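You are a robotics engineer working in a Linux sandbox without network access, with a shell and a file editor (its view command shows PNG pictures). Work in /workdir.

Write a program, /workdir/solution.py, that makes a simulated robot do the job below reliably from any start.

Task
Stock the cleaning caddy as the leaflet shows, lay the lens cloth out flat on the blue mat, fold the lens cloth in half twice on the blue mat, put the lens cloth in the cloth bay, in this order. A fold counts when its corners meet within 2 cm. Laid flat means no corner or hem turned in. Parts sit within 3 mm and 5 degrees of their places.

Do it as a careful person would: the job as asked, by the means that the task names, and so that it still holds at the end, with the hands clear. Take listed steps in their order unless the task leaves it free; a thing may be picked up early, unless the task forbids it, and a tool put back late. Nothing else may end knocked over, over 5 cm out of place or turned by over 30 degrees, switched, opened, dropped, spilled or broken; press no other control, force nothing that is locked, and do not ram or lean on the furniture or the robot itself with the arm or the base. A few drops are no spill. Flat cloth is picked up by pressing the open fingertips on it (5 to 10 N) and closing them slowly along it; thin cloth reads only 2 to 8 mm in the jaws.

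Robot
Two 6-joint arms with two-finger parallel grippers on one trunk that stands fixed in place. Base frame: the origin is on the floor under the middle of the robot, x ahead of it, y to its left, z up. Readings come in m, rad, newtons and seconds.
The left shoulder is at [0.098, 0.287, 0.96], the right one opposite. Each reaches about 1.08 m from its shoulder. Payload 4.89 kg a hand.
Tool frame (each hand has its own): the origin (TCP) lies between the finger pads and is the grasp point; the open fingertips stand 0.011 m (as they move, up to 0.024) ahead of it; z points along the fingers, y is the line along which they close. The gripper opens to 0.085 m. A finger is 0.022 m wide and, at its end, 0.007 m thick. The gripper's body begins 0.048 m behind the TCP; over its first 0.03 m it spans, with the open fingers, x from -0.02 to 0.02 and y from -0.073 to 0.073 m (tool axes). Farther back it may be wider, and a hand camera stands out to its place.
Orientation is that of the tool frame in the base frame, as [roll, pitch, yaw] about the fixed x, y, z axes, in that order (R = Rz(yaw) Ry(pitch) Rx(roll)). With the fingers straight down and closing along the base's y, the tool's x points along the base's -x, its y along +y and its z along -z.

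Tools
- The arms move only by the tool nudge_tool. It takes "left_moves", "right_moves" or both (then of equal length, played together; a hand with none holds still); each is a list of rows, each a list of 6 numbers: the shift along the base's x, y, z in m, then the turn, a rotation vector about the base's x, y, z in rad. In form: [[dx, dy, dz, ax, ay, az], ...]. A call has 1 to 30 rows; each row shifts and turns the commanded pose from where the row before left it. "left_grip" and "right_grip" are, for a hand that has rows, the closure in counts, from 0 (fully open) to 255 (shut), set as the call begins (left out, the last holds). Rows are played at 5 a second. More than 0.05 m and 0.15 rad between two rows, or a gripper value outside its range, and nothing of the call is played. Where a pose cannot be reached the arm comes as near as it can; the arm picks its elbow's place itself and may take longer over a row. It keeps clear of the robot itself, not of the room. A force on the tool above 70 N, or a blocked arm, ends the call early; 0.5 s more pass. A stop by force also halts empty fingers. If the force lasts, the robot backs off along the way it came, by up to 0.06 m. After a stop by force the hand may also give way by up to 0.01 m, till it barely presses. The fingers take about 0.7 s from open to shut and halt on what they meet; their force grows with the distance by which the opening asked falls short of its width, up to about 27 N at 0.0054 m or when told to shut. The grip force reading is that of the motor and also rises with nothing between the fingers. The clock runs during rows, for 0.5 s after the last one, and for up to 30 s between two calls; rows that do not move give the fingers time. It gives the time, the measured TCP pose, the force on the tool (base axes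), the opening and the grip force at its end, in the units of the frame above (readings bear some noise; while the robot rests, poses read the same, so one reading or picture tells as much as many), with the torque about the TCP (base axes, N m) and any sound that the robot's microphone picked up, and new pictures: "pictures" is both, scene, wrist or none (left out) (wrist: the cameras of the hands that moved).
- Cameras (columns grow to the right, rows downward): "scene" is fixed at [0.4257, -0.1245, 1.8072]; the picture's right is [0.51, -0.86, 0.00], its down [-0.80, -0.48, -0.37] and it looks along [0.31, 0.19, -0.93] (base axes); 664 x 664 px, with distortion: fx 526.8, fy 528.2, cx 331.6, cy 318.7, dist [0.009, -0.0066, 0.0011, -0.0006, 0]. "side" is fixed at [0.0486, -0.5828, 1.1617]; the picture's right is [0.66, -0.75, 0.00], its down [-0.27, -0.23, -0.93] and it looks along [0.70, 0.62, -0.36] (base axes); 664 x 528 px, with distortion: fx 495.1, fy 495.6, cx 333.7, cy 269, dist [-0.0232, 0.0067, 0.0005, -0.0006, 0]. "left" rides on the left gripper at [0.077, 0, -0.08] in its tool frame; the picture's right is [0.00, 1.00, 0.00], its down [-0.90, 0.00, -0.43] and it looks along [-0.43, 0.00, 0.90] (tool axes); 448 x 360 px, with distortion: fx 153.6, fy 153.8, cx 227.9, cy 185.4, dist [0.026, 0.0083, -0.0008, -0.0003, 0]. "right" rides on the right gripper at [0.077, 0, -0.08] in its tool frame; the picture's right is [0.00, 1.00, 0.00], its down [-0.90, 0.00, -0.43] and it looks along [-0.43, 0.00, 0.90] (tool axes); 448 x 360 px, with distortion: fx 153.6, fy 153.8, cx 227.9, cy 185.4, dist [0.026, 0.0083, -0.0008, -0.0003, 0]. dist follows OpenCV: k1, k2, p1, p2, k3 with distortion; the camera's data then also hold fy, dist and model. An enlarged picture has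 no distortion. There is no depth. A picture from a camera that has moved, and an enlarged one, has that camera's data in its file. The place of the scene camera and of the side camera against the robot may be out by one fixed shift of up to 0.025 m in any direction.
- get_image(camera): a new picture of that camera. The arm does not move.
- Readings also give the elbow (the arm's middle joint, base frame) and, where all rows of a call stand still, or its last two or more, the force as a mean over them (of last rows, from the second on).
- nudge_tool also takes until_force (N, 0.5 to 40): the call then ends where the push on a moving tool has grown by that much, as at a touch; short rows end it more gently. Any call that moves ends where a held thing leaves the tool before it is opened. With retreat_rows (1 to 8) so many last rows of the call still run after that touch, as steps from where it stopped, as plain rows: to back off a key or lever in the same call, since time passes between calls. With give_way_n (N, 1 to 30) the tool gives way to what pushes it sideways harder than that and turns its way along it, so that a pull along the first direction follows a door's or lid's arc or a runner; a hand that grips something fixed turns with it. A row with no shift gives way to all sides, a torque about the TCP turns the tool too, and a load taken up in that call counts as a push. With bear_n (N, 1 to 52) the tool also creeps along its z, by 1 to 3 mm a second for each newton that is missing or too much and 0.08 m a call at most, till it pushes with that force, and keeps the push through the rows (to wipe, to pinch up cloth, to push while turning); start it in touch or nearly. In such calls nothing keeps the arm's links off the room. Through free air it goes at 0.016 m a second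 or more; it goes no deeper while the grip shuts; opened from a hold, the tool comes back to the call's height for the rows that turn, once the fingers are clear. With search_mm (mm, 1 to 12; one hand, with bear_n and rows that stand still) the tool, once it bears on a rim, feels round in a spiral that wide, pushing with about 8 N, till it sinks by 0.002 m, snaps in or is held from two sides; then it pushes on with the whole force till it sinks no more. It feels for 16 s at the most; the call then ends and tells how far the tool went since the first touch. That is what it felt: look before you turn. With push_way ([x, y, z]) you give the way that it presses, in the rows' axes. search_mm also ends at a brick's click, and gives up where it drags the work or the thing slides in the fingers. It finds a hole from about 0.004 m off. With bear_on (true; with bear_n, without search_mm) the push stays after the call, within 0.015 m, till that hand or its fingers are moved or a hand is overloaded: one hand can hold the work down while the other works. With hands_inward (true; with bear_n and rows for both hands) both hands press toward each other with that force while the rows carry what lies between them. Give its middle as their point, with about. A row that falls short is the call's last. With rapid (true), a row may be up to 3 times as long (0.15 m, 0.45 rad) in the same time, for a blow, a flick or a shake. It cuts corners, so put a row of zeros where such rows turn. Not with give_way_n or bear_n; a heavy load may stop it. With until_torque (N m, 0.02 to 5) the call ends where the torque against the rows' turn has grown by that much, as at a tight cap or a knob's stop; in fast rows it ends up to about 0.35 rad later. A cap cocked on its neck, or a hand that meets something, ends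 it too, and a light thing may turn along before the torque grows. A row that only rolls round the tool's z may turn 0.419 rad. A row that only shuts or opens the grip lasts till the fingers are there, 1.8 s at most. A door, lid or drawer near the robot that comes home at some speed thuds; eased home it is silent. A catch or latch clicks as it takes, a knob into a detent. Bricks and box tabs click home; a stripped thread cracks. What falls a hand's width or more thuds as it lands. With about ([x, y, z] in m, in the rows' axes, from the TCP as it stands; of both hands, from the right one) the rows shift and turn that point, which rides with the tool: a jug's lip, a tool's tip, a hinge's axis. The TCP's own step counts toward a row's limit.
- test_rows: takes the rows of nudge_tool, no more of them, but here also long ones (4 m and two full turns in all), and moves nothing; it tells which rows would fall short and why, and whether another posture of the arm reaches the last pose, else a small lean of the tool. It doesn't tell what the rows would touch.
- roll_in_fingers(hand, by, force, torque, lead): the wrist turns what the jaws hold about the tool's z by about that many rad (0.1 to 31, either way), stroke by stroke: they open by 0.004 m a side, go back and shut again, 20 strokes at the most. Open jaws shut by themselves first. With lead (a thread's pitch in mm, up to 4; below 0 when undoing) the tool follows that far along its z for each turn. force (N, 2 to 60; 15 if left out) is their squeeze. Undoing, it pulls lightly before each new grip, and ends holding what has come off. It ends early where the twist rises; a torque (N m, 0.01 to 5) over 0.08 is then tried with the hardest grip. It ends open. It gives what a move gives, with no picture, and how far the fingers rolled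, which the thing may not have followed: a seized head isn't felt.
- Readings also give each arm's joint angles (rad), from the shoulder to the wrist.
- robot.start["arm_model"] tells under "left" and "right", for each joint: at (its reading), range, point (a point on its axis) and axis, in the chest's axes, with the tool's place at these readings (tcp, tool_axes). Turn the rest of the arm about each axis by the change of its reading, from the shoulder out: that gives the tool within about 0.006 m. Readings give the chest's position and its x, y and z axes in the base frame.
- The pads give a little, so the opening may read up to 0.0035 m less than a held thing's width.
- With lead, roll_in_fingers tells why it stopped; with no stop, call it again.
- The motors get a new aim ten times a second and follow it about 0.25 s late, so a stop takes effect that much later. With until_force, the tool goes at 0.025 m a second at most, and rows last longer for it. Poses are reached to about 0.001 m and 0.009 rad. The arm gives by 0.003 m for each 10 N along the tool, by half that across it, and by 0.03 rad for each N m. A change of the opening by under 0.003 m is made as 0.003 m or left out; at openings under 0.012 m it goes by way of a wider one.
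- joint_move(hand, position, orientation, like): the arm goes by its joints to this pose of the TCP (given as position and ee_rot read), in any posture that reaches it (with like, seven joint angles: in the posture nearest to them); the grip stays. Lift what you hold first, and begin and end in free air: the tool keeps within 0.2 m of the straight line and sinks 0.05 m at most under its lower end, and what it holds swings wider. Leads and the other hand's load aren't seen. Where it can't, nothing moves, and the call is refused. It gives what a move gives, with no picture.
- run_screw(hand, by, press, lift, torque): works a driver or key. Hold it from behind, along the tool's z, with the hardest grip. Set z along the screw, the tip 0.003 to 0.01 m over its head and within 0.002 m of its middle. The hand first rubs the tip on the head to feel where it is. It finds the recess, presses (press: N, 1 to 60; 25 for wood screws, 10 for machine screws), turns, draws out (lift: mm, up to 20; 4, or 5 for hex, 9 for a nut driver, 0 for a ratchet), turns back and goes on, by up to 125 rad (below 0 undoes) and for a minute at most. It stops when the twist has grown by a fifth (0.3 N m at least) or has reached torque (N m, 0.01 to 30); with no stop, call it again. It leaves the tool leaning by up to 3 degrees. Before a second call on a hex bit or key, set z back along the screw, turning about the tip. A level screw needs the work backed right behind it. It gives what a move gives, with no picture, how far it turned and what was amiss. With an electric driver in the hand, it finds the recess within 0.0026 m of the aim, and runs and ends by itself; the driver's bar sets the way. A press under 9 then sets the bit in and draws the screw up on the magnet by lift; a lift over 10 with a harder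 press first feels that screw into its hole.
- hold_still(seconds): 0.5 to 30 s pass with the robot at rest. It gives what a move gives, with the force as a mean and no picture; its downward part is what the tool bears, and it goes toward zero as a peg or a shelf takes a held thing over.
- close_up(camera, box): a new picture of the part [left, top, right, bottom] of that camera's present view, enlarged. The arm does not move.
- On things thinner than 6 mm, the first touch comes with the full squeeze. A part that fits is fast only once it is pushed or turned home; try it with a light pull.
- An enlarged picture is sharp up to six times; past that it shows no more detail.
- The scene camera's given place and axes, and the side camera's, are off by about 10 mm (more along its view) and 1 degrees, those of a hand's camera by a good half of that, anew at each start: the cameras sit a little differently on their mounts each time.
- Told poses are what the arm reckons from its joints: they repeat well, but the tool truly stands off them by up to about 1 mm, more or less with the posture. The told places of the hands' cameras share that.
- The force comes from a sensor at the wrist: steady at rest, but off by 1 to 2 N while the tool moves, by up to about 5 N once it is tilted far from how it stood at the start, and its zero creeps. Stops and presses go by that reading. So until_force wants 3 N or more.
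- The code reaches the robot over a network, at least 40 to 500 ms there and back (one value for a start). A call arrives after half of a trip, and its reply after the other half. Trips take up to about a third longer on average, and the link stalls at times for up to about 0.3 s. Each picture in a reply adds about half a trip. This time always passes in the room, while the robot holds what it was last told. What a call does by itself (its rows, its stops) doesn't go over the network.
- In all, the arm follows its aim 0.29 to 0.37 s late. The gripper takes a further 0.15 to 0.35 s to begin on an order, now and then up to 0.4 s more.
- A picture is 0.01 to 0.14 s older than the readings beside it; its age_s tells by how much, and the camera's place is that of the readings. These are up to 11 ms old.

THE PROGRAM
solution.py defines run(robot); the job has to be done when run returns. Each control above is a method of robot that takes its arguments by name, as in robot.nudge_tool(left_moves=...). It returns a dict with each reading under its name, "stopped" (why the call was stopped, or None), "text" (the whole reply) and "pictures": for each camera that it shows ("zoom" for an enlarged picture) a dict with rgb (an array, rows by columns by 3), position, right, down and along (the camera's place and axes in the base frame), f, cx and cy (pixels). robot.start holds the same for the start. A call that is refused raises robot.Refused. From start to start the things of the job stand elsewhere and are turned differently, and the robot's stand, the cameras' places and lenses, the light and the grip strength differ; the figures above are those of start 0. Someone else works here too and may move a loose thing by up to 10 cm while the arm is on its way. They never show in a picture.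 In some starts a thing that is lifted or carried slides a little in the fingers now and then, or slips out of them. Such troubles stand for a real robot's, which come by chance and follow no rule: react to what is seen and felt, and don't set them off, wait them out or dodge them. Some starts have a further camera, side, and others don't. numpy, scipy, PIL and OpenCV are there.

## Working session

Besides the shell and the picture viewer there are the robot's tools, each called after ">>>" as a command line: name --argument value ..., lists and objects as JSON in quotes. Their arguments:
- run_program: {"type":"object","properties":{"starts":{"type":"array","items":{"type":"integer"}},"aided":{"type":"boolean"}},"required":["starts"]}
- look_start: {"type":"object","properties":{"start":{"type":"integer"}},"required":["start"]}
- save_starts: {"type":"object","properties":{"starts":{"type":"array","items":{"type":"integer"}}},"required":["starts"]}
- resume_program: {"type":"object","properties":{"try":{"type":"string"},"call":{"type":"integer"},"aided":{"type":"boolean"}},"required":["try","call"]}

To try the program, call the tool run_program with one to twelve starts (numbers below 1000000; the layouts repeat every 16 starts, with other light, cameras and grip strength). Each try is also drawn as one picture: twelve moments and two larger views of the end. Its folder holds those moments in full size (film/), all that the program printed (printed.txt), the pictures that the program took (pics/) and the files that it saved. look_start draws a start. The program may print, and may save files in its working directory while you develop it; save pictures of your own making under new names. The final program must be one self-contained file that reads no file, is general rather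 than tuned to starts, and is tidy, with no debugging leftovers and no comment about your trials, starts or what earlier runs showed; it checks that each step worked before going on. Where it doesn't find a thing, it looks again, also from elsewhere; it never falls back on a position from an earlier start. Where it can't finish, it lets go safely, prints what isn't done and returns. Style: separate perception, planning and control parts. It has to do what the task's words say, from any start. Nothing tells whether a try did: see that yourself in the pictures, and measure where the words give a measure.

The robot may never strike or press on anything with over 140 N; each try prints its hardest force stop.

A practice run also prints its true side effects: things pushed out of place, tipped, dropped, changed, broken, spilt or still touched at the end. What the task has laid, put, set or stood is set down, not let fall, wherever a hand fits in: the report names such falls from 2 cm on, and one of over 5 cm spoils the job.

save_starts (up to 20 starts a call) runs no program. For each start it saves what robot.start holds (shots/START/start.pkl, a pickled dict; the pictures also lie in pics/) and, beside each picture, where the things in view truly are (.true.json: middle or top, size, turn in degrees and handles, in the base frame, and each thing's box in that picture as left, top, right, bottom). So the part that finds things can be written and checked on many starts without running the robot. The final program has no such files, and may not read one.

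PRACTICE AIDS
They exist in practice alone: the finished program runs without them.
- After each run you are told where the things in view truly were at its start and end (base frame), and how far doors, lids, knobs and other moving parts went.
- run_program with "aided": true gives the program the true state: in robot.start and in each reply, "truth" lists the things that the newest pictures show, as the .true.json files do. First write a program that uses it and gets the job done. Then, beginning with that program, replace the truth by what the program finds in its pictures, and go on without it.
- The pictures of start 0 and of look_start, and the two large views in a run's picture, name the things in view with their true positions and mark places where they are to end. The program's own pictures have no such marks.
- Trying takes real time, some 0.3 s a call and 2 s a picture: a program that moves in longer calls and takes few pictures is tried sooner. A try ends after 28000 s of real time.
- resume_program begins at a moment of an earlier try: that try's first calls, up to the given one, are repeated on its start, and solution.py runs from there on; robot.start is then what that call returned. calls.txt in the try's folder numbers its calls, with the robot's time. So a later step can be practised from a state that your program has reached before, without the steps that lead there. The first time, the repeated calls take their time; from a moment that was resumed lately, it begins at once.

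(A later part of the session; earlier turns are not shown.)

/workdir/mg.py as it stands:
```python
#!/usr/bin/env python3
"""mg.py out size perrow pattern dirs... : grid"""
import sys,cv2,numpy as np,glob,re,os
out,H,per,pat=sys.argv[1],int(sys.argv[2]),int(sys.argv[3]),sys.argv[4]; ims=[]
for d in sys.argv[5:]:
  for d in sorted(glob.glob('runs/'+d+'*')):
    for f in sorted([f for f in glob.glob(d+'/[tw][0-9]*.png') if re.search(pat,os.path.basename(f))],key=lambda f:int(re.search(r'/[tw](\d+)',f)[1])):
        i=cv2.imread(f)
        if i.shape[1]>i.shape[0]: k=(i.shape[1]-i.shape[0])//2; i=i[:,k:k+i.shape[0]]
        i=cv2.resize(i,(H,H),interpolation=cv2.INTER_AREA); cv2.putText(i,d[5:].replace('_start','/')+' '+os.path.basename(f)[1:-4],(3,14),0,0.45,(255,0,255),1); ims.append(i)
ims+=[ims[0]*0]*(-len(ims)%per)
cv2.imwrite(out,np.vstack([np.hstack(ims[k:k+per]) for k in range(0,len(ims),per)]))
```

>>> run_program --starts '[1,17,33,49,14,30,46,62,78,2,18,34]' --aided true

```text
start 1: the program ran to its end; ended at 331 s after 172 calls; force stops 0; side effects: cc cleaner on the floor; cc rinse on the floor; cc swabs on the floor; cc brush on the floor; cc loupe on the floor; cc tissue on the floor; picture: runs/038_start1/film.png
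truly, at the start (base frame, m): cleaning caddy middle [0.748, -0.5, 0.755], turned 2.0 degrees; lens cleaner bottle middle [0.803, 0.126, 0.786], turned 124.0 degrees; rinse bottle middle [0.762, 0.287, 0.786], turned 41.0 degrees; air blower middle [0.738, 0.406, 0.801], turned -100.0 degrees; swab tube middle [0.842, 0.359, 0.782], turned -139.0 degrees; lens brush middle [0.694, 0.305, 0.787], turned 165.0 degrees; loupe middle [0.661, 0.241, 0.767], turned -180.0 degrees; lens tissue pack middle [0.66, 0.157, 0.776], turned -102.0 degrees; lens cloth middle [0.906, 0.209, 0.747], its own corners [[0.894, 0.301, 0.756], [0.889, 0.083, 0.741], [0.914, 0.247, 0.744], [0.916, 0.154, 0.757]], 35% lying open; blue mat top [0.818, -0.125, 0.742], turned -90.0 degrees; cloth bay top [0.75, -0.566, 0.744], turned 2.0 degrees
truly, at the end (base frame, m): cleaning caddy middle [0.748, -0.5, 0.755], turned 2.0 degrees; lens cleaner bottle middle [0.451, 0.041, 0.018], turned 167.0 degrees; rinse bottle middle [0.422, 0.339, 0.018], turned 88.0 degrees; air blower middle [0.738, 0.406, 0.801], turned -100.0 degrees; swab tube middle [0.513, 0.341, 0.015], turned -149.0 degrees; lens brush middle [0.28, 0.485, 0.012], turned 2.0 degrees; loupe middle [0.48, 0.292, 0.027], turned -172.0 degrees; lens tissue pack middle [0.482, 0.205, 0.036], turned -94.0 degrees; lens cloth middle [0.786, -0.018, 0.753], its own corners [[0.86, -0.092, 0.786], [0.792, 0.032, 0.746], [0.849, -0.09, 0.759], [0.862, -0.091, 0.745]], 24% lying open; blue mat top [0.818, -0.125, 0.742], turned -90.0 degrees; cloth bay top [0.75, -0.566, 0.744], turned 2.0 degrees; leaflet middle [1.146, -0.141, 0.873], turned -93.0 degrees

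start 17: the program ran to its end; ended at 228 s after 126 calls; force stops 0; side effects: cc rinse on the floor; cc swabs on the floor; cc brush on the floor; cc loupe on the floor; cc tissue on the floor; picture: runs/038_start17/film.png
truly, at the start (base frame, m): cleaning caddy middle [0.748, -0.5, 0.755], turned 2.0 degrees; lens cleaner bottle middle [0.803, 0.126, 0.786], turned 124.0 degrees; rinse bottle middle [0.762, 0.287, 0.786], turned 41.0 degrees; air blower middle [0.738, 0.406, 0.801], turned -100.0 degrees; swab tube middle [0.842, 0.359, 0.782], turned -139.0 degrees; lens brush middle [0.694, 0.305, 0.787], turned 165.0 degrees; loupe middle [0.661, 0.241, 0.767], turned -180.0 degrees; lens tissue pack middle [0.66, 0.157, 0.776], turned -102.0 degrees; lens cloth middle [0.906, 0.209, 0.747], its own corners [[0.894, 0.301, 0.756], [0.889, 0.083, 0.741], [0.914, 0.247, 0.744], [0.916, 0.154, 0.757]], 35% lying open; blue mat top [0.818, -0.125, 0.742], turned -90.0 degrees; cloth bay top [0.75, -0.566, 0.744], turned 2.0 degrees
truly, at the end (base frame, m): cleaning caddy middle [0.748, -0.5, 0.755], turned 2.0 degrees; lens cleaner bottle middle [0.708, 0.13, 0.758], turned 69.0 degrees; rinse bottle middle [0.519, 0.49, 0.018], turned 170.0 degrees; air blower middle [0.738, 0.406, 0.801], turned -100.0 degrees; swab tube middle [0.536, 0.393, 0.015], turned -108.0 degrees; lens brush middle [0.448, 0.622, 0.012], turned -172.0 degrees; loupe middle [0.466, 0.231, 0.027], turned -130.0 degrees; lens tissue pack middle [0.499, 0.576, 0.036], turned -48.0 degrees; lens cloth middle [0.719, -0.025, 0.744], its own corners [[0.576, -0.105, 0.721], [0.865, -0.085, 0.743], [0.865, -0.093, 0.755], [0.579, -0.091, 0.736]], 49% lying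 open; blue mat top [0.818, -0.125, 0.742], turned -90.0 degrees; cloth bay top [0.75, -0.566, 0.744], turned 2.0 degrees

start 33: the program ran to its end; ended at 331 s after 161 calls; force stops 0; side effects: cc cleaner on the floor; cc rinse on the floor; cc swabs on the floor; cc brush on the floor; cc loupe on the floor; cc tissue on the floor; picture: runs/038_start33/film.png
truly, at the start (base frame, m): cleaning caddy middle [0.748, -0.5, 0.755], turned 2.0 degrees; lens cleaner bottle middle [0.803, 0.126, 0.786], turned 124.0 degrees; rinse bottle middle [0.762, 0.287, 0.786], turned 41.0 degrees; air blower middle [0.738, 0.406, 0.801], turned -100.0 degrees; swab tube middle [0.842, 0.359, 0.782], turned -139.0 degrees; lens brush middle [0.694, 0.305, 0.787], turned 165.0 degrees; loupe middle [0.661, 0.241, 0.767], turned -180.0 degrees; lens tissue pack middle [0.66, 0.157, 0.776], turned -102.0 degrees; lens cloth middle [0.906, 0.209, 0.747], its own corners [[0.894, 0.301, 0.756], [0.889, 0.083, 0.741], [0.914, 0.247, 0.744], [0.916, 0.154, 0.757]], 35% lying open; blue mat top [0.818, -0.125, 0.742], turned -90.0 degrees; cloth bay top [0.75, -0.566, 0.744], turned 2.0 degrees
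truly, at the end (base frame, m): cleaning caddy middle [0.748, -0.5, 0.755], turned 2.0 degrees; lens cleaner bottle middle [0.474, -0.278, 0.018], turned 179.0 degrees; rinse bottle middle [-0.332, 0.241, 0.018], turned 11.0 degrees; air blower middle [0.738, 0.406, 0.801], turned -100.0 degrees; swab tube middle [0.728, 0.337, 0.015], turned -84.0 degrees; lens brush middle [0.539, 0.439, 0.012], turned 145.0 degrees; loupe middle [0.432, 0.574, 0.021], turned -164.0 degrees; lens tissue pack middle [0.479, 0.206, 0.036], turned -92.0 degrees; lens cloth middle [0.783, 0.016, 0.754], its own corners [[0.718, -0.086, 0.793], [0.798, 0.113, 0.741], [0.804, 0.059, 0.746], [0.723, -0.081, 0.743]], 31% lying open; blue mat top [0.818, -0.125, 0.742], turned -90.0 degrees; cloth bay top [0.75, -0.566, 0.744], turned 2.0 degrees; leaflet middle [1.146, -0.141, 0.873], turned -93.0 degrees

start 49: the program ran to its end; ended at 300 s after 163 calls; force stops 0; side effects: cc cleaner on the floor; cc rinse on the floor; cc swabs on the floor; cc brush on the floor; cc loupe on the floor; cc tissue on the floor; picture: runs/038_start49/film.png
truly, at the start (base frame, m): cleaning caddy middle [0.748, -0.5, 0.755], turned 2.0 degrees; lens cleaner bottle middle [0.803, 0.126, 0.786], turned 124.0 degrees; rinse bottle middle [0.762, 0.287, 0.786], turned 41.0 degrees; air blower middle [0.738, 0.406, 0.801], turned -100.0 degrees; swab tube middle [0.842, 0.359, 0.782], turned -139.0 degrees; lens brush middle [0.694, 0.305, 0.787], turned 165.0 degrees; loupe middle [0.661, 0.241, 0.767], turned -180.0 degrees; lens tissue pack middle [0.66, 0.157, 0.776], turned -102.0 degrees; lens cloth middle [0.906, 0.209, 0.747], its own corners [[0.894, 0.301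, 0.756], [0.889, 0.083, 0.741], [0.914, 0.247, 0.744], [0.916, 0.154, 0.757]], 35% lying open; blue mat top [0.818, -0.125, 0.742], turned -90.0 degrees; cloth bay top [0.75, -0.566, 0.744], turned 2.0 degrees
truly, at the end (base frame, m): cleaning caddy middle [0.748, -0.5, 0.755], turned 2.0 degrees; lens cleaner bottle middle [0.477, 0.03, 0.018], turned 179.0 degrees; rinse bottle middle [0.244, 0.257, 0.018], turned 118.0 degrees; air blower middle [0.738, 0.406, 0.801], turned -100.0 degrees; swab tube middle [0.486, 0.19, 0.015], turned -177.0 degrees; lens brush middle [0.653, 0.403, 0.012], turned 23.0 degrees; loupe middle [0.479, 0.29, 0.027], turned -177.0 degrees; lens tissue pack middle [0.718, 0.382, 0.011], turned -96.0 degrees; lens cloth middle [0.788, -0.015, 0.761], its own corners [[0.743, -0.028, 0.75], [0.812, 0.021, 0.743], [0.888, 0.028, 0.743], [0.892, -0.016, 0.743]], 23% lying open; blue mat top [0.818, -0.125, 0.742], turned -90.0 degrees; cloth bay top [0.75, -0.566, 0.744], turned 2.0 degrees

start 14: the program ran to its end; ended at 287 s after 164 calls; force stops 0; side effects: cc cleaner on the floor; cc rinse on the floor; cc blower on the floor; cc swabs on the floor; cc loupe on the floor; cc tissue on the floor; picture: runs/038_start14/film.png
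truly, at the start (base frame, m): cleaning caddy middle [0.79, -0.414, 0.755], turned 96.0 degrees; lens cleaner bottle middle [0.714, 0.153, 0.786], turned -45.0 degrees; rinse bottle middle [0.643, 0.147, 0.786], turned -80.0 degrees; air blower middle [0.799, 0.206, 0.801], turned -88.0 degrees; swab tube middle [0.646, 0.393, 0.782], turned -19.0 degrees; lens brush middle [0.775, 0.454, 0.787], turned 88.0 degrees; loupe middle [0.757, 0.372, 0.767], turned 134.0 degrees; lens tissue pack middle [0.684, 0.22, 0.776], turned -158.0 degrees; lens cloth middle [0.906, 0.259, 0.747], its own corners [[0.894, 0.351, 0.756], [0.889, 0.133, 0.741], [0.914, 0.297, 0.744], [0.916, 0.204, 0.757]], 35% lying open; blue mat top [0.818, -0.075, 0.742], turned -90.0 degrees; cloth bay top [0.855, -0.406, 0.744], turned 96.0 degrees
truly, at the end (base frame, m): cleaning caddy middle [0.79, -0.414, 0.755], turned 96.0 degrees; lens cleaner bottle middle [0.038, 0.277, 0.018], turned 44.0 degrees; rinse bottle middle [0.553, 0.153, 0.018], turned 76.0 degrees; air blower middle [0.627, 1.234, 0.024], turned 107.0 degrees; swab tube middle [0.403, 0.04, 0.015], turned -10.0 degrees; lens brush middle [0.775, 0.454, 0.787], turned 88.0 degrees; loupe middle [0.481, 0.421, 0.027], turned 132.0 degrees; lens tissue pack middle [0.499, 0.225, 0.011], turned -154.0 degrees; lens cloth middle [0.787, -0.005, 0.754], its own corners [[0.865, -0.074, 0.774], [0.761, 0.056, 0.743], [0.852, -0.074, 0.744], [0.859, -0.09, 0.764]], 26% lying open; blue mat top [0.818, -0.075, 0.742], turned -90.0 degrees; cloth bay top [0.855, -0.406, 0.744], turned 96.0 degrees

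start 30: the program ran to its end; ended at 292 s after 148 calls; force stops 0; side effects: cc cleaner on the floor; cc rinse on the floor; cc blower on the floor; cc swabs on the floor; cc loupe on the floor; cc tissue on the floor; picture: runs/038_start30/film.png
truly, at the start (base frame, m): cleaning caddy middle [0.79, -0.413, 0.755], turned 96.0 degrees; lens cleaner bottle middle [0.713, 0.153, 0.786], turned -45.0 degrees; rinse bottle middle [0.643, 0.147, 0.786], turned -80.0 degrees; air blower middle [0.799, 0.206, 0.801], turned -88.0 degrees; swab tube middle [0.646, 0.393, 0.782], turned -19.0 degrees; lens brush middle [0.775, 0.454, 0.787], turned 88.0 degrees; loupe middle [0.757, 0.372, 0.767], turned 134.0 degrees; lens tissue pack middle [0.684, 0.22, 0.776], turned -158.0 degrees; lens cloth middle [0.906, 0.26, 0.747], its own corners [[0.894, 0.352, 0.756], [0.889, 0.134, 0.741], [0.914, 0.298, 0.744], [0.916, 0.205, 0.757]], 35% lying open; blue mat top [0.818, -0.075, 0.742], turned -90.0 degrees; cloth bay top [0.855, -0.406, 0.744], turned 96.0 degrees
truly, at the end (base frame, m): cleaning caddy middle [0.79, -0.413, 0.755], turned 96.0 degrees; lens cleaner bottle middle [0.464, 0.331, 0.018], turned -10.0 degrees; rinse bottle middle [0.481, 0.188, 0.046], turned -70.0 degrees; air blower middle [0.475, 0.258, 0.083], turned -85.0 degrees; swab tube middle [0.574, 0.201, 0.015], turned -176.0 degrees; lens brush middle [0.775, 0.454, 0.787], turned 88.0 degrees; loupe middle [0.53, 0.942, 0.021], turned 175.0 degrees; lens tissue pack middle [0.485, 0.243, 0.011], turned 177.0 degrees; lens cloth middle [0.426, 0.499, 0.874], its own corners [[0.369, 0.451, 0.696], [0.457, 0.503, 0.763], [0.404, 0.471, 0.939], [0.438, 0.471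, 0.823]], 12% lying open; blue mat top [0.818, -0.075, 0.742], turned -90.0 degrees; cloth bay top [0.855, -0.406, 0.744], turned 96.0 degrees

start 46: the program ran to its end; ended at 331 s after 144 calls; force stops 1, the hardest at 70 N; side effects: cc cleaner on the floor; cc rinse on the floor; cc blower on the floor; cc swabs on the floor; cc loupe on the floor; cc tissue on the floor; picture: runs/038_start46/film.png
truly, at the start (base frame, m): cleaning caddy middle [0.79, -0.414, 0.755], turned 96.0 degrees; lens cleaner bottle middle [0.714, 0.153, 0.786], turned -45.0 degrees; rinse bottle middle [0.643, 0.147, 0.786], turned -80.0 degrees; air blower middle [0.799, 0.206, 0.801], turned -88.0 degrees; swab tube middle [0.646, 0.393, 0.782], turned -19.0 degrees; lens brush middle [0.775, 0.454, 0.787], turned 88.0 degrees; loupe middle [0.757, 0.372, 0.767], turned 134.0 degrees; lens tissue pack middle [0.684, 0.22, 0.776], turned -158.0 degrees; lens cloth middle [0.906, 0.259, 0.747], its own corners [[0.894, 0.351, 0.756], [0.889, 0.133, 0.741], [0.914, 0.297, 0.744], [0.916, 0.204, 0.757]], 35% lying open; blue mat top [0.818, -0.075, 0.742], turned -90.0 degrees; cloth bay top [0.855, -0.406, 0.744], turned 96.0 degrees
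truly, at the end (base frame, m): cleaning caddy middle [0.79, -0.414, 0.755], turned 96.0 degrees; lens cleaner bottle middle [0.483, 0.202, 0.046], turned -43.0 degrees; rinse bottle middle [0.407, 0.258, 0.018], turned -136.0 degrees; air blower middle [0.466, 0.06, 0.024], turned -27.0 degrees; swab tube middle [0.481, 0.443, 0.042], turned -8.0 degrees; lens brush middle [0.775, 0.454, 0.787], turned 88.0 degrees; loupe middle [0.622, 0.196, 0.021], turned -100.0 degrees; lens tissue pack middle [0.48, 0.269, 0.036], turned -168.0 degrees; lens cloth middle [0.825, -0.026, 0.752], its own corners [[0.896, -0.066, 0.775], [0.867, -0.082, 0.743], [0.868, -0.056, 0.745], [0.898, -0.068, 0.773]], 22% lying open; blue mat top [0.818, -0.075, 0.742], turned -90.0 degrees; cloth bay top [0.855, -0.406, 0.744], turned 96.0 degrees; leaflet middle [1.152, -0.174, 0.873], turned -84.0 degrees

start 62: the program ran to its end; ended at 276 s after 160 calls; force stops 0; side effects: cc cleaner on the floor; cc rinse on the floor; cc blower on the floor; cc swabs on the floor; cc loupe on the floor; cc tissue on the floor; picture: runs/038_start62/film.png
truly, at the start (base frame, m): cleaning caddy middle [0.79, -0.413, 0.755], turned 96.0 degrees; lens cleaner bottle middle [0.713, 0.153, 0.786], turned -45.0 degrees; rinse bottle middle [0.643, 0.147, 0.786], turned -80.0 degrees; air blower middle [0.799, 0.206, 0.801], turned -88.0 degrees; swab tube middle [0.646, 0.393, 0.782], turned -19.0 degrees; lens brush middle [0.775, 0.454, 0.787], turned 88.0 degrees; loupe middle [0.757, 0.372, 0.767], turned 134.0 degrees; lens tissue pack middle [0.684, 0.22, 0.776], turned -158.0 degrees; lens cloth middle [0.906, 0.26, 0.747], its own corners [[0.894, 0.352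, 0.756], [0.889, 0.134, 0.741], [0.914, 0.298, 0.744], [0.916, 0.205, 0.757]], 35% lying open; blue mat top [0.818, -0.075, 0.742], turned -90.0 degrees; cloth bay top [0.855, -0.406, 0.744], turned 96.0 degrees
truly, at the end (base frame, m): cleaning caddy middle [0.79, -0.413, 0.755], turned 96.0 degrees; lens cleaner bottle middle [0.197, 0.159, 0.018], turned 40.0 degrees; rinse bottle middle [0.48, 0.183, 0.046], turned -58.0 degrees; air blower middle [0.539, -0.171, 0.024], turned 5.0 degrees; swab tube middle [0.609, 0.557, 0.015], turned 21.0 degrees; lens brush middle [0.775, 0.454, 0.787], turned 88.0 degrees; loupe middle [0.464, 0.291, 0.027], turned 2.0 degrees; lens tissue pack middle [0.487, 0.231, 0.035], turned -179.0 degrees; lens cloth middle [0.78, 0.039, 0.758], its own corners [[0.702, -0.086, 0.764], [0.814, 0.133, 0.741], [0.825, 0.107, 0.743], [0.693, -0.047, 0.751]], 30% lying open; blue mat top [0.818, -0.075, 0.742], turned -90.0 degrees; cloth bay top [0.855, -0.406, 0.744], turned 96.0 degrees

start 78: the program ran to its end; ended at 285 s after 166 calls; force stops 0; side effects: cc cleaner on the floor; cc rinse on the floor; cc blower on the floor; cc swabs on the floor; cc tissue on the floor; cc rinse was dropped, not set down; picture: runs/038_start78/film.png
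truly, at the start (base frame, m): cleaning caddy middle [0.79, -0.414, 0.755], turned 96.0 degrees; lens cleaner bottle middle [0.714, 0.153, 0.786], turned -45.0 degrees; rinse bottle middle [0.643, 0.147, 0.786], turned -80.0 degrees; air blower middle [0.799, 0.206, 0.801], turned -88.0 degrees; swab tube middle [0.646, 0.393, 0.782], turned -19.0 degrees; lens brush middle [0.775, 0.454, 0.787], turned 88.0 degrees; loupe middle [0.757, 0.372, 0.767], turned 134.0 degrees; lens tissue pack middle [0.684, 0.22, 0.776], turned -158.0 degrees; lens cloth middle [0.906, 0.259, 0.747], its own corners [[0.894, 0.351, 0.756], [0.889, 0.133, 0.741], [0.914, 0.297, 0.744], [0.916, 0.204, 0.757]], 35% lying open; blue mat top [0.818, -0.075, 0.742], turned -90.0 degrees; cloth bay top [0.855, -0.406, 0.744], turned 96.0 degrees
truly, at the end (base frame, m): cleaning caddy middle [0.79, -0.414, 0.755], turned 96.0 degrees; lens cleaner bottle middle [0.459, 0.08, 0.018], turned -2.0 degrees; rinse bottle middle [0.48, 0.197, 0.046], turned -67.0 degrees; air blower middle [0.454, 0.896, 0.024], turned 2.0 degrees; swab tube middle [0.428, 0.456, 0.015], turned 73.0 degrees; lens brush middle [0.775, 0.454, 0.787], turned 88.0 degrees; loupe middle [0.686, 0.399, 0.767], turned 129.0 degrees; lens tissue pack middle [0.659, 0.377, 0.028], turned -54.0 degrees; lens cloth middle [0.776, 0.007, 0.752], its own corners [[0.862, -0.061, 0.745], [0.838, -0.011, 0.746], [0.815, -0.075, 0.744], [0.857, -0.074, 0.754]], 30% lying open; blue mat top [0.818, -0.075, 0.742], turned -90.0 degrees; cloth bay top [0.855, -0.406, 0.744], turned 96.0 degrees

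start 2: the program ran to its end; ended at 282 s after 168 calls; force stops 0; side effects: cc cleaner on the floor; cc rinse on the floor; cc swabs on the floor; cc loupe on the floor; cc tissue on the floor; picture: runs/038_start2/film.png
truly, at the start (base frame, m): cleaning caddy middle [0.825, -0.462, 0.755], turned 7.0 degrees; lens cleaner bottle middle [0.737, 0.232, 0.786], turned -125.0 degrees; rinse bottle middle [0.705, 0.131, 0.787], turned -165.0 degrees; air blower middle [0.877, 0.423, 0.801], turned 94.0 degrees; swab tube middle [0.677, 0.19, 0.782], turned 110.0 degrees; lens brush middle [0.914, 0.489, 0.787], turned 180.0 degrees; loupe middle [0.718, 0.394, 0.767], turned -62.0 degrees; lens tissue pack middle [0.818, 0.272, 0.776], turned 48.0 degrees; lens cloth middle [0.956, 0.259, 0.747], its own corners [[0.944, 0.351, 0.756], [0.939, 0.133, 0.741], [0.964, 0.297, 0.744], [0.966, 0.204, 0.757]], 35% lying open; blue mat top [0.868, -0.075, 0.742], turned -90.0 degrees; cloth bay top [0.834, -0.528, 0.744], turned 7.0 degrees
truly, at the end (base frame, m): cleaning caddy middle [0.825, -0.462, 0.755], turned 7.0 degrees; lens cleaner bottle middle [0.559, 0.306, 0.018], turned 62.0 degrees; rinse bottle middle [0.462, 0.135, 0.018], turned 165.0 degrees; air blower middle [0.877, 0.423, 0.801], turned 94.0 degrees; swab tube middle [0.542, 0.615, 0.015], turned 157.0 degrees; lens brush middle [0.914, 0.489, 0.787], turned 180.0 degrees; loupe middle [0.561, 0.189, 0.021], turned -172.0 degrees; lens tissue pack middle [0.308, 0.412, 0.011], turned 62.0 degrees; lens cloth middle [0.833, 0.022, 0.758], its own corners [[0.914, 0.015, 0.757], [0.913, 0.062, 0.753], [0.921, -0.07, 0.743], [0.822, 0.037, 0.789]], 27% lying open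; blue mat top [0.868, -0.075, 0.742], turned -90.0 degrees; cloth bay top [0.834, -0.528, 0.744], turned 7.0 degrees

start 18: the program ran to its end; ended at 195 s after 100 calls; force stops 0; side effects: cc cleaner on the floor; cc rinse on the floor; cc swabs on the floor; cc loupe on the floor; cc tissue on the floor; picture: runs/038_start18/film.png
truly, at the start (base frame, m): cleaning caddy middle [0.825, -0.462, 0.755], turned 7.0 degrees; lens cleaner bottle middle [0.737, 0.232, 0.786], turned -125.0 degrees; rinse bottle middle [0.705, 0.131, 0.787], turned -165.0 degrees; air blower middle [0.877, 0.423, 0.801], turned 94.0 degrees; swab tube middle [0.677, 0.19, 0.782], turned 110.0 degrees; lens brush middle [0.914, 0.489, 0.787], turned 180.0 degrees; loupe middle [0.718, 0.394, 0.767], turned -62.0 degrees; lens tissue pack middle [0.818, 0.272, 0.776], turned 48.0 degrees; lens cloth middle [0.956, 0.259, 0.747], its own corners [[0.944, 0.351, 0.756], [0.939, 0.133, 0.741], [0.964, 0.297, 0.744], [0.966, 0.204, 0.757]], 35% lying open; blue mat top [0.868, -0.075, 0.742], turned -90.0 degrees; cloth bay top [0.834, -0.528, 0.744], turned 7.0 degrees
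truly, at the end (base frame, m): cleaning caddy middle [0.825, -0.462, 0.755], turned 7.0 degrees; lens cleaner bottle middle [0.392, 0.535, 0.018], turned -160.0 degrees; rinse bottle middle [0.472, 0.135, 0.018], turned 171.0 degrees; air blower middle [0.877, 0.423, 0.801], turned 94.0 degrees; swab tube middle [0.419, 0.237, 0.015], turned 93.0 degrees; lens brush middle [0.914, 0.489, 0.787], turned 180.0 degrees; loupe middle [0.48, 0.444, 0.027], turned -43.0 degrees; lens tissue pack middle [0.481, 0.322, 0.036], turned 61.0 degrees; lens cloth middle [0.817, -0.08, 0.753], its own corners [[0.682, -0.15, 0.745], [0.795, 0.13, 0.741], [0.884, -0.134, 0.774], [0.813, -0.25, 0.747]], 60% lying open; blue mat top [0.868, -0.075, 0.742], turned -90.0 degrees; cloth bay top [0.834, -0.528, 0.744], turned 7.0 degrees

start 34: the program ran to its end; ended at 326 s after 173 calls; force stops 0; side effects: cc cleaner on the floor; cc rinse on the floor; cc swabs on the floor; cc loupe on the floor; cc tissue on the floor; picture: runs/038_start34/film.png
truly, at the start (base frame, m): cleaning caddy middle [0.825, -0.462, 0.755], turned 7.0 degrees; lens cleaner bottle middle [0.737, 0.232, 0.786], turned -125.0 degrees; rinse bottle middle [0.705, 0.131, 0.787], turned -165.0 degrees; air blower middle [0.877, 0.423, 0.801], turned 94.0 degrees; swab tube middle [0.677, 0.19, 0.782], turned 110.0 degrees; lens brush middle [0.914, 0.489, 0.787], turned 180.0 degrees; loupe middle [0.718, 0.394, 0.767], turned -62.0 degrees; lens tissue pack middle [0.818, 0.272, 0.776], turned 48.0 degrees; lens cloth middle [0.956, 0.259, 0.747], its own corners [[0.944, 0.351, 0.756], [0.939, 0.133, 0.741], [0.964, 0.297, 0.744], [0.966, 0.204, 0.757]], 35% lying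 open; blue mat top [0.868, -0.075, 0.742], turned -90.0 degrees; cloth bay top [0.834, -0.528, 0.744], turned 7.0 degrees
truly, at the end (base frame, m): cleaning caddy middle [0.825, -0.462, 0.755], turned 7.0 degrees; lens cleaner bottle middle [0.481, 0.343, 0.018], turned 180.0 degrees; rinse bottle middle [0.271, 0.172, 0.018], turned 160.0 degrees; air blower middle [0.877, 0.423, 0.801], turned 94.0 degrees; swab tube middle [0.65, 0.156, 0.015], turned -159.0 degrees; lens brush middle [0.914, 0.489, 0.787], turned 180.0 degrees; loupe middle [0.48, 0.444, 0.027], turned -48.0 degrees; lens tissue pack middle [0.414, 0.33, 0.011], turned 89.0 degrees; lens cloth middle [0.837, -0.017, 0.758], its own corners [[0.895, -0.077, 0.743], [0.784, 0.066, 0.743], [0.87, -0.08, 0.743], [0.919, -0.014, 0.746]], 27% lying open; blue mat top [0.868, -0.075, 0.742], turned -90.0 degrees; cloth bay top [0.834, -0.528, 0.744], turned 7.0 degrees
```

```bash
cd /workdir; for s in 1 17 33 49 14 30 46 62 78 2 18 34; do echo "== $s"; grep -E "^GAP (f|hang)|PINCH f[23]|stopped:|free pair|TROUBLE|^depth|end tips" runs/038_start$s/log.txt | cut -c1-150 | sed 's/array//g; s/ None//; s/  */ /g'; done; python3 mg.py v/a.png 190 8 'f[123].png' 038
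```

```text
== 1
GAP f1 D-A ( 1 6 14) C-B ( 2 5 2)
depth [0.0235 0.0244]
PINCH f2 [0.0027, 0.0034] Ar[ 0. -24. -3.] Dr[-25. -24. 15.]
 free pair [-1. 5. 2.]
 end tips [([ -9., 120., 5.]), ([-22., 19., 5.])]
GAP f2 rel A: D ( 23 3 -17) C ( 1 0 -22) B ( 3 7 -22) zA 23 max xy 23 xyz 29
PINCH f3 [0.0023, 0.0027] Ar[-0. -1. 36.] Br[ -2. -2. -10.] Cr[-3. 2. 8.] Dr[ 2. -4. -3.]
GAP hang rel A: D ( 2 -3 -39) C ( -4 3 -28) B ( 60 79 -136) zA 191 max xy 100 xyz 168
GAP f3 rel A: D ( 5 2 -39) C ( -8 3 -27) B (-65 123 -42) zA 44 max xy 140 xyz 145
TROUBLE time
== 17
 [24 36] stopped: stopped in row 4 (left hand): the held thing left the tool; the commanded pose is now the measured o
GAP f1 D-A ( 3 14 15) C-B ( 0 -8 12)
depth [0.0268 0.0214]
 [109 204] stopped: stopped in row 4 (left hand): the arm was blocked (hand on the other arm); the commanded pose is now
PINCH f2 [0.0, 0.0]
 free pair [ 0. 8. -12.]
 end tips [([-18., 112., 3.]), ([-20., 17., 3.])]
GAP f2 D-A ( 3 14 15) C-B ( 0 -8 12)
== 33
GAP f1 D-A ( -7 1 19) C-B ( 1 -12 -9)
depth [0.0223 0.0256]
PINCH f2 [0.0032, 0.0036] Ar[ 2. -12. -16.] Dr[-30. -18. 4.]
 free pair [ 1. -14. -8.]
 end tips [([-10., 120., 1.]), ([-23., 18., 1.])]
GAP f2 rel A: D ( 39 -8 -15) C ( 19 -18 -35) B ( 19 0 -33) zA 36 max xy 40 xyz 44
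PINCH f3 [0.0027, 0.002] Ar[-7. 6. 38.] Br[ 4. -1. -16.] Cr[ 13. -16. -18.] Dr[ 27. 8. -19.]
GAP hang rel A: D ( 25 2 -67) C ( 30 108 -152) B ( 5 111 -143) zA 193 max xy 112 xyz 189
GAP f3 rel A: D (-22 -11 -33) C (-104 58 -33) B (-142 75 -33) zA 34 max xy 161 xyz 164
PINCH f3 [0.0036, 0.0044] Ar[ 9. -7. 40.] Dr[ 13. -11. -0.]
GAP hang D-A ( -3 -6 -39) C-B (-33 -51 -4)
TROUBLE time
== 49
GAP f1 D-A ( 4 22 4) C-B ( -2 10 2)
PINCH f2 [0.0025, 0.004] Ar[ -4. -27. -4.] Dr[ 10. -8. -11.]
 free pair [ -1. -11. -2.]
 end tips [([-18., 115., 8.]), ([-31., 20., 8.])]
GAP f2 rel A: D ( 22 14 -18) C ( 32 19 -25) B ( 28 6 -26) zA 27 max xy 37 xyz 45
PINCH f3 [0.0021, 0.0032] Ar[-60. 7. 3.] Br[ 11. 1. -16.] Cr[-2. 5. 2.] Dr[-10. 14. 17.]
GAP hang rel A: D (-23 -48 163) C (-14 -56 148) B (-32 81 54) zA 8 max xy 138 xyz 171
GAP f3 rel A: D (117 -58 11) C (133 -47 -6) B ( 5 77 -5) zA 7 max xy 178 xyz 178
PINCH f3 [0.0032, 0.0047] Al[ 12. -51. -13.] Bl[ 3. 34. -19.] Ar[ 38. 36. -11.]
GAP hang rel A: D ( 43 11 -82) C ( 37 42 -132) B (-44 49 -39) zA 139 max xy 95 xyz 143
GAP f3 rel A: D (149 12 -7) C (145 56 -7) B ( 69 49 -7) zA 8 max xy 155 xyz 156
== 14
GAP f1 D-A ( 2 3 19) C-B ( 4 -3 -4)
depth [0.0217 0.0164]
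PINCH f2 [0.0035, 0.0019] Ar[-29. 1. -32.] Dr[ -4. -10. 4.]
 free pair [ 2. -8. -3.]
 end tips [([-10., 121., 7.]), ([-14., 17., 7.])]
GAP f2 rel A: D (-16 1 0) C (-21 -23 -19) B (-21 -9 -16) zA 20 max xy 31 xyz 36
PINCH f3 [0.0026, 0.0029]
GAP hang rel A: D ( -6 0 14) C (-49 -14 -22) B (-31 12 -26) zA 58 max xy 51 xyz 58
GAP f3 rel A: D (-15 6 2) C (-11 -16 -13) B ( 8 24 -5) zA 14 max xy 44 xyz 45
 [150 268] stopped: stopped in row 1 (left hand): the held thing left the tool; the commanded pose is now the measured o
PINCH f3 [0.0013, 0.0045] Ar[ 7. -6. 24.] Br[ 16. 11. -12.] Cr[0. 0. 0.] Dr[ 12. -11. 10.]
GAP hang rel A: D ( 4 -5 -14) C ( -9 6 -23) B ( 6 135 -120) zA 179 max xy 140 xyz 181
GAP f3 rel A: D ( -6 -16 -10) C (-13 0 -30) B (-104 130 -31) zA 32 max xy 176 xyz 177
== 30
== 46
 [26 46] stopped: stopped in row 6 (left hand): the force on the tool passed its limit at 70 N (the readings are from 
GAP f1 D-A ( 6 20 2) C-B ( -3 4 3)
PINCH f2 [0.0029, 0.0036] Ar[ -2. -24. -6.] Dr[-1. -8. 8.]
 free pair [-1. -1. -2.]
 end tips [([-16., 115., 5.]), ([-30., 21., 5.])]
GAP f2 rel A: D ( 49 20 -21) C ( -9 17 -26) B ( -5 5 -28) zA 29 max xy 58 xyz 58
TROUBLE time
== 62
 [28 41] stopped: stopped in row 4 (left hand): the held thing left the tool; the commanded pose is now the measured o
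GAP f1 D-A ( -3 12 25) C-B ( 7 24 0)
depth [0.0267 0.0183]
PINCH f2 [0.0033, 0.0029] Ar[ -4. -29. -19.] Dr[-16. -12. -2.]
 free pair [ 3. 21. 1.]
 end tips [([-19., 111., 9.]), ([-17., 17., 9.])]
GAP f2 rel A: D ( 53 4 -5) C ( 27 23 -19) B ( 27 -7 -20) zA 21 max xy 53 xyz 53
PINCH f3 [0.0029, 0.0024] Ar[-17. 10. 52.] Br[ -6. -14. -19.] Cr[ -8. 16. -19.] Dr[ 8. -9. 12.]
GAP hang D-A ( 24 -19 -41) C-B (-10 36 45)
GAP f3 rel A: D ( 20 -12 -34) C (-86 117 -47) B (-79 94 -47) zA 48 max xy 167 xyz 167
PINCH f3 [0.0033, 0.0033] Ar[-7. 12. 56.] Dr[ 1. -3. 30.]
GAP hang D-A (-16 -9 -26) C-B (-10 -9 -29)
GAP f3 D-A ( -9 39 -13) C-B ( 11 -26 2)
== 78
 [24 33] stopped: stopped in row 4 (left hand): the held thing left the tool; the commanded pose is now the measured o
GAP f1 D-A ( 3 -7 -2) C-B ( -4 -32 4)
PINCH f2 [0.0025, 0.0079] Ar[-5. 0. 34.] Dr[-13. -26. 0.]
 free pair [ 3. 30. -6.]
 end tips [([-17., 123., 4.]), ([-31., 20., 4.])]
GAP f2 rel A: D ( -7 -14 4) C (-57 -33 -5) B (-56 -1 -8) zA 9 max xy 66 xyz 66
PINCH f3 [0.0036, 0.0032]
GAP hang rel A: D ( -4 -14 -4) C (-30 -37 40) B (-36 31 -3) zA 53 max xy 68 xyz 81
GAP f3 rel A: D ( -3 -14 3) C (-63 -36 -5) B (-31 32 -8) zA 9 max xy 75 xyz 75
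 [152 266] stopped: stopped in row 1 (right hand): the held thing left the tool; the commanded pose is now the measured 
PINCH f3 [0.0079, 0.0022] Ar[-6. 6. 2.] Br[-16. 36. -17.] Cr[-45. -33. -16.] Dr[-1. 1. 16.]
GAP hang D-A ( 5 -5 14) C-B (-24 -66 -2)
GAP f3 rel A: D ( -5 -13 9) C (-47 -14 -1) B (-24 50 1) zA 3 max xy 68 xyz 68
== 2
GAP f1 D-A ( 43 -10 38) C-B ( 42 -17 6)
depth [ 0.0291 -0.0309]
PINCH f2 [0.0032, 0.0] Ar[-15. 40. -32.] Dr[30. 13. -8.]
 free pair [ 38. -16. 5.]
 end tips [([-29., 97., 5.]), ([31., 16., 5.])]
GAP f2 rel A: D (-102 41 -18) C ( -6 -50 -22) B (-44 -30 -29) zA 30 max xy 132 xyz 132
PINCH f3 [0.0071, 0.0028] Ar[29. 35. 25.] Br[-16. 3. -15.] Cr[ 14. -16. 9.]
GAP hang rel A: D (-53 70 -73) C ( 6 -45 -11) B ( 56 -30 -168) zA 174 max xy 148 xyz 180
GAP f3 rel A: D (-101 57 18) C ( 21 -46 -2) B (-81 -44 -11) zA 12 max xy 160 xyz 161
PINCH f3 [0.0039, 0.0016] Dl[ 27. -30. 32.] Br[ 40. 1. -16.]
GAP hang rel A: D (-62 16 85) C (-44 -69 -72) B (-27 12 -57) zA 104 max xy 87 xyz 179
GAP f3 rel A: D (-92 22 32) C ( 7 -85 -14) B ( -1 47 -4) zA 15 max xy 146 xyz 153
== 18
== 34
GAP f1 D-A ( 1 25 5) C-B (-13 -3 -3)
depth [0.0204 0.0286]
PINCH f2 [0.0032, 0.0039] Ar[ 7. -30. -11.] Dr[-0. -4. -2.]
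 free pair [12. 1. 3.]
 end tips [([ 2., 119., 7.]), ([-24., 21., 7.])]
GAP f2 rel A: D ( 20 16 6) C ( -3 50 -6) B ( 8 51 -6) zA 7 max xy 52 xyz 52
PINCH f3 [0.0028, 0.0039] Ar[ 10. -11. 19.] Br[ 7. 23. -15.] Cr[ -4. 22. -18.] Dr[-2. 4. 21.]
GAP hang rel A: D (-13 15 2) C ( 31 129 -133) B ( 29 139 -121) zA 174 max xy 142 xyz 188
GAP f3 rel A: D ( -4 7 2) C (-95 144 -16) B (-103 169 -16) zA 17 max xy 198 xyz 199
PINCH f3 [0.0023, 0.0037] Bl[-3. 4. -0.] Cl[ -2. -30. -18.]
GAP hang rel A: D ( 40 59 -12) C ( 15 13 7) B ( 2 143 90) zA 64 max xy 143 xyz 169
GAP f3 rel A: D ( 24 63 3) C (-25 -3 0) B (-111 143 0) zA 1 max xy 181 xyz 181
```

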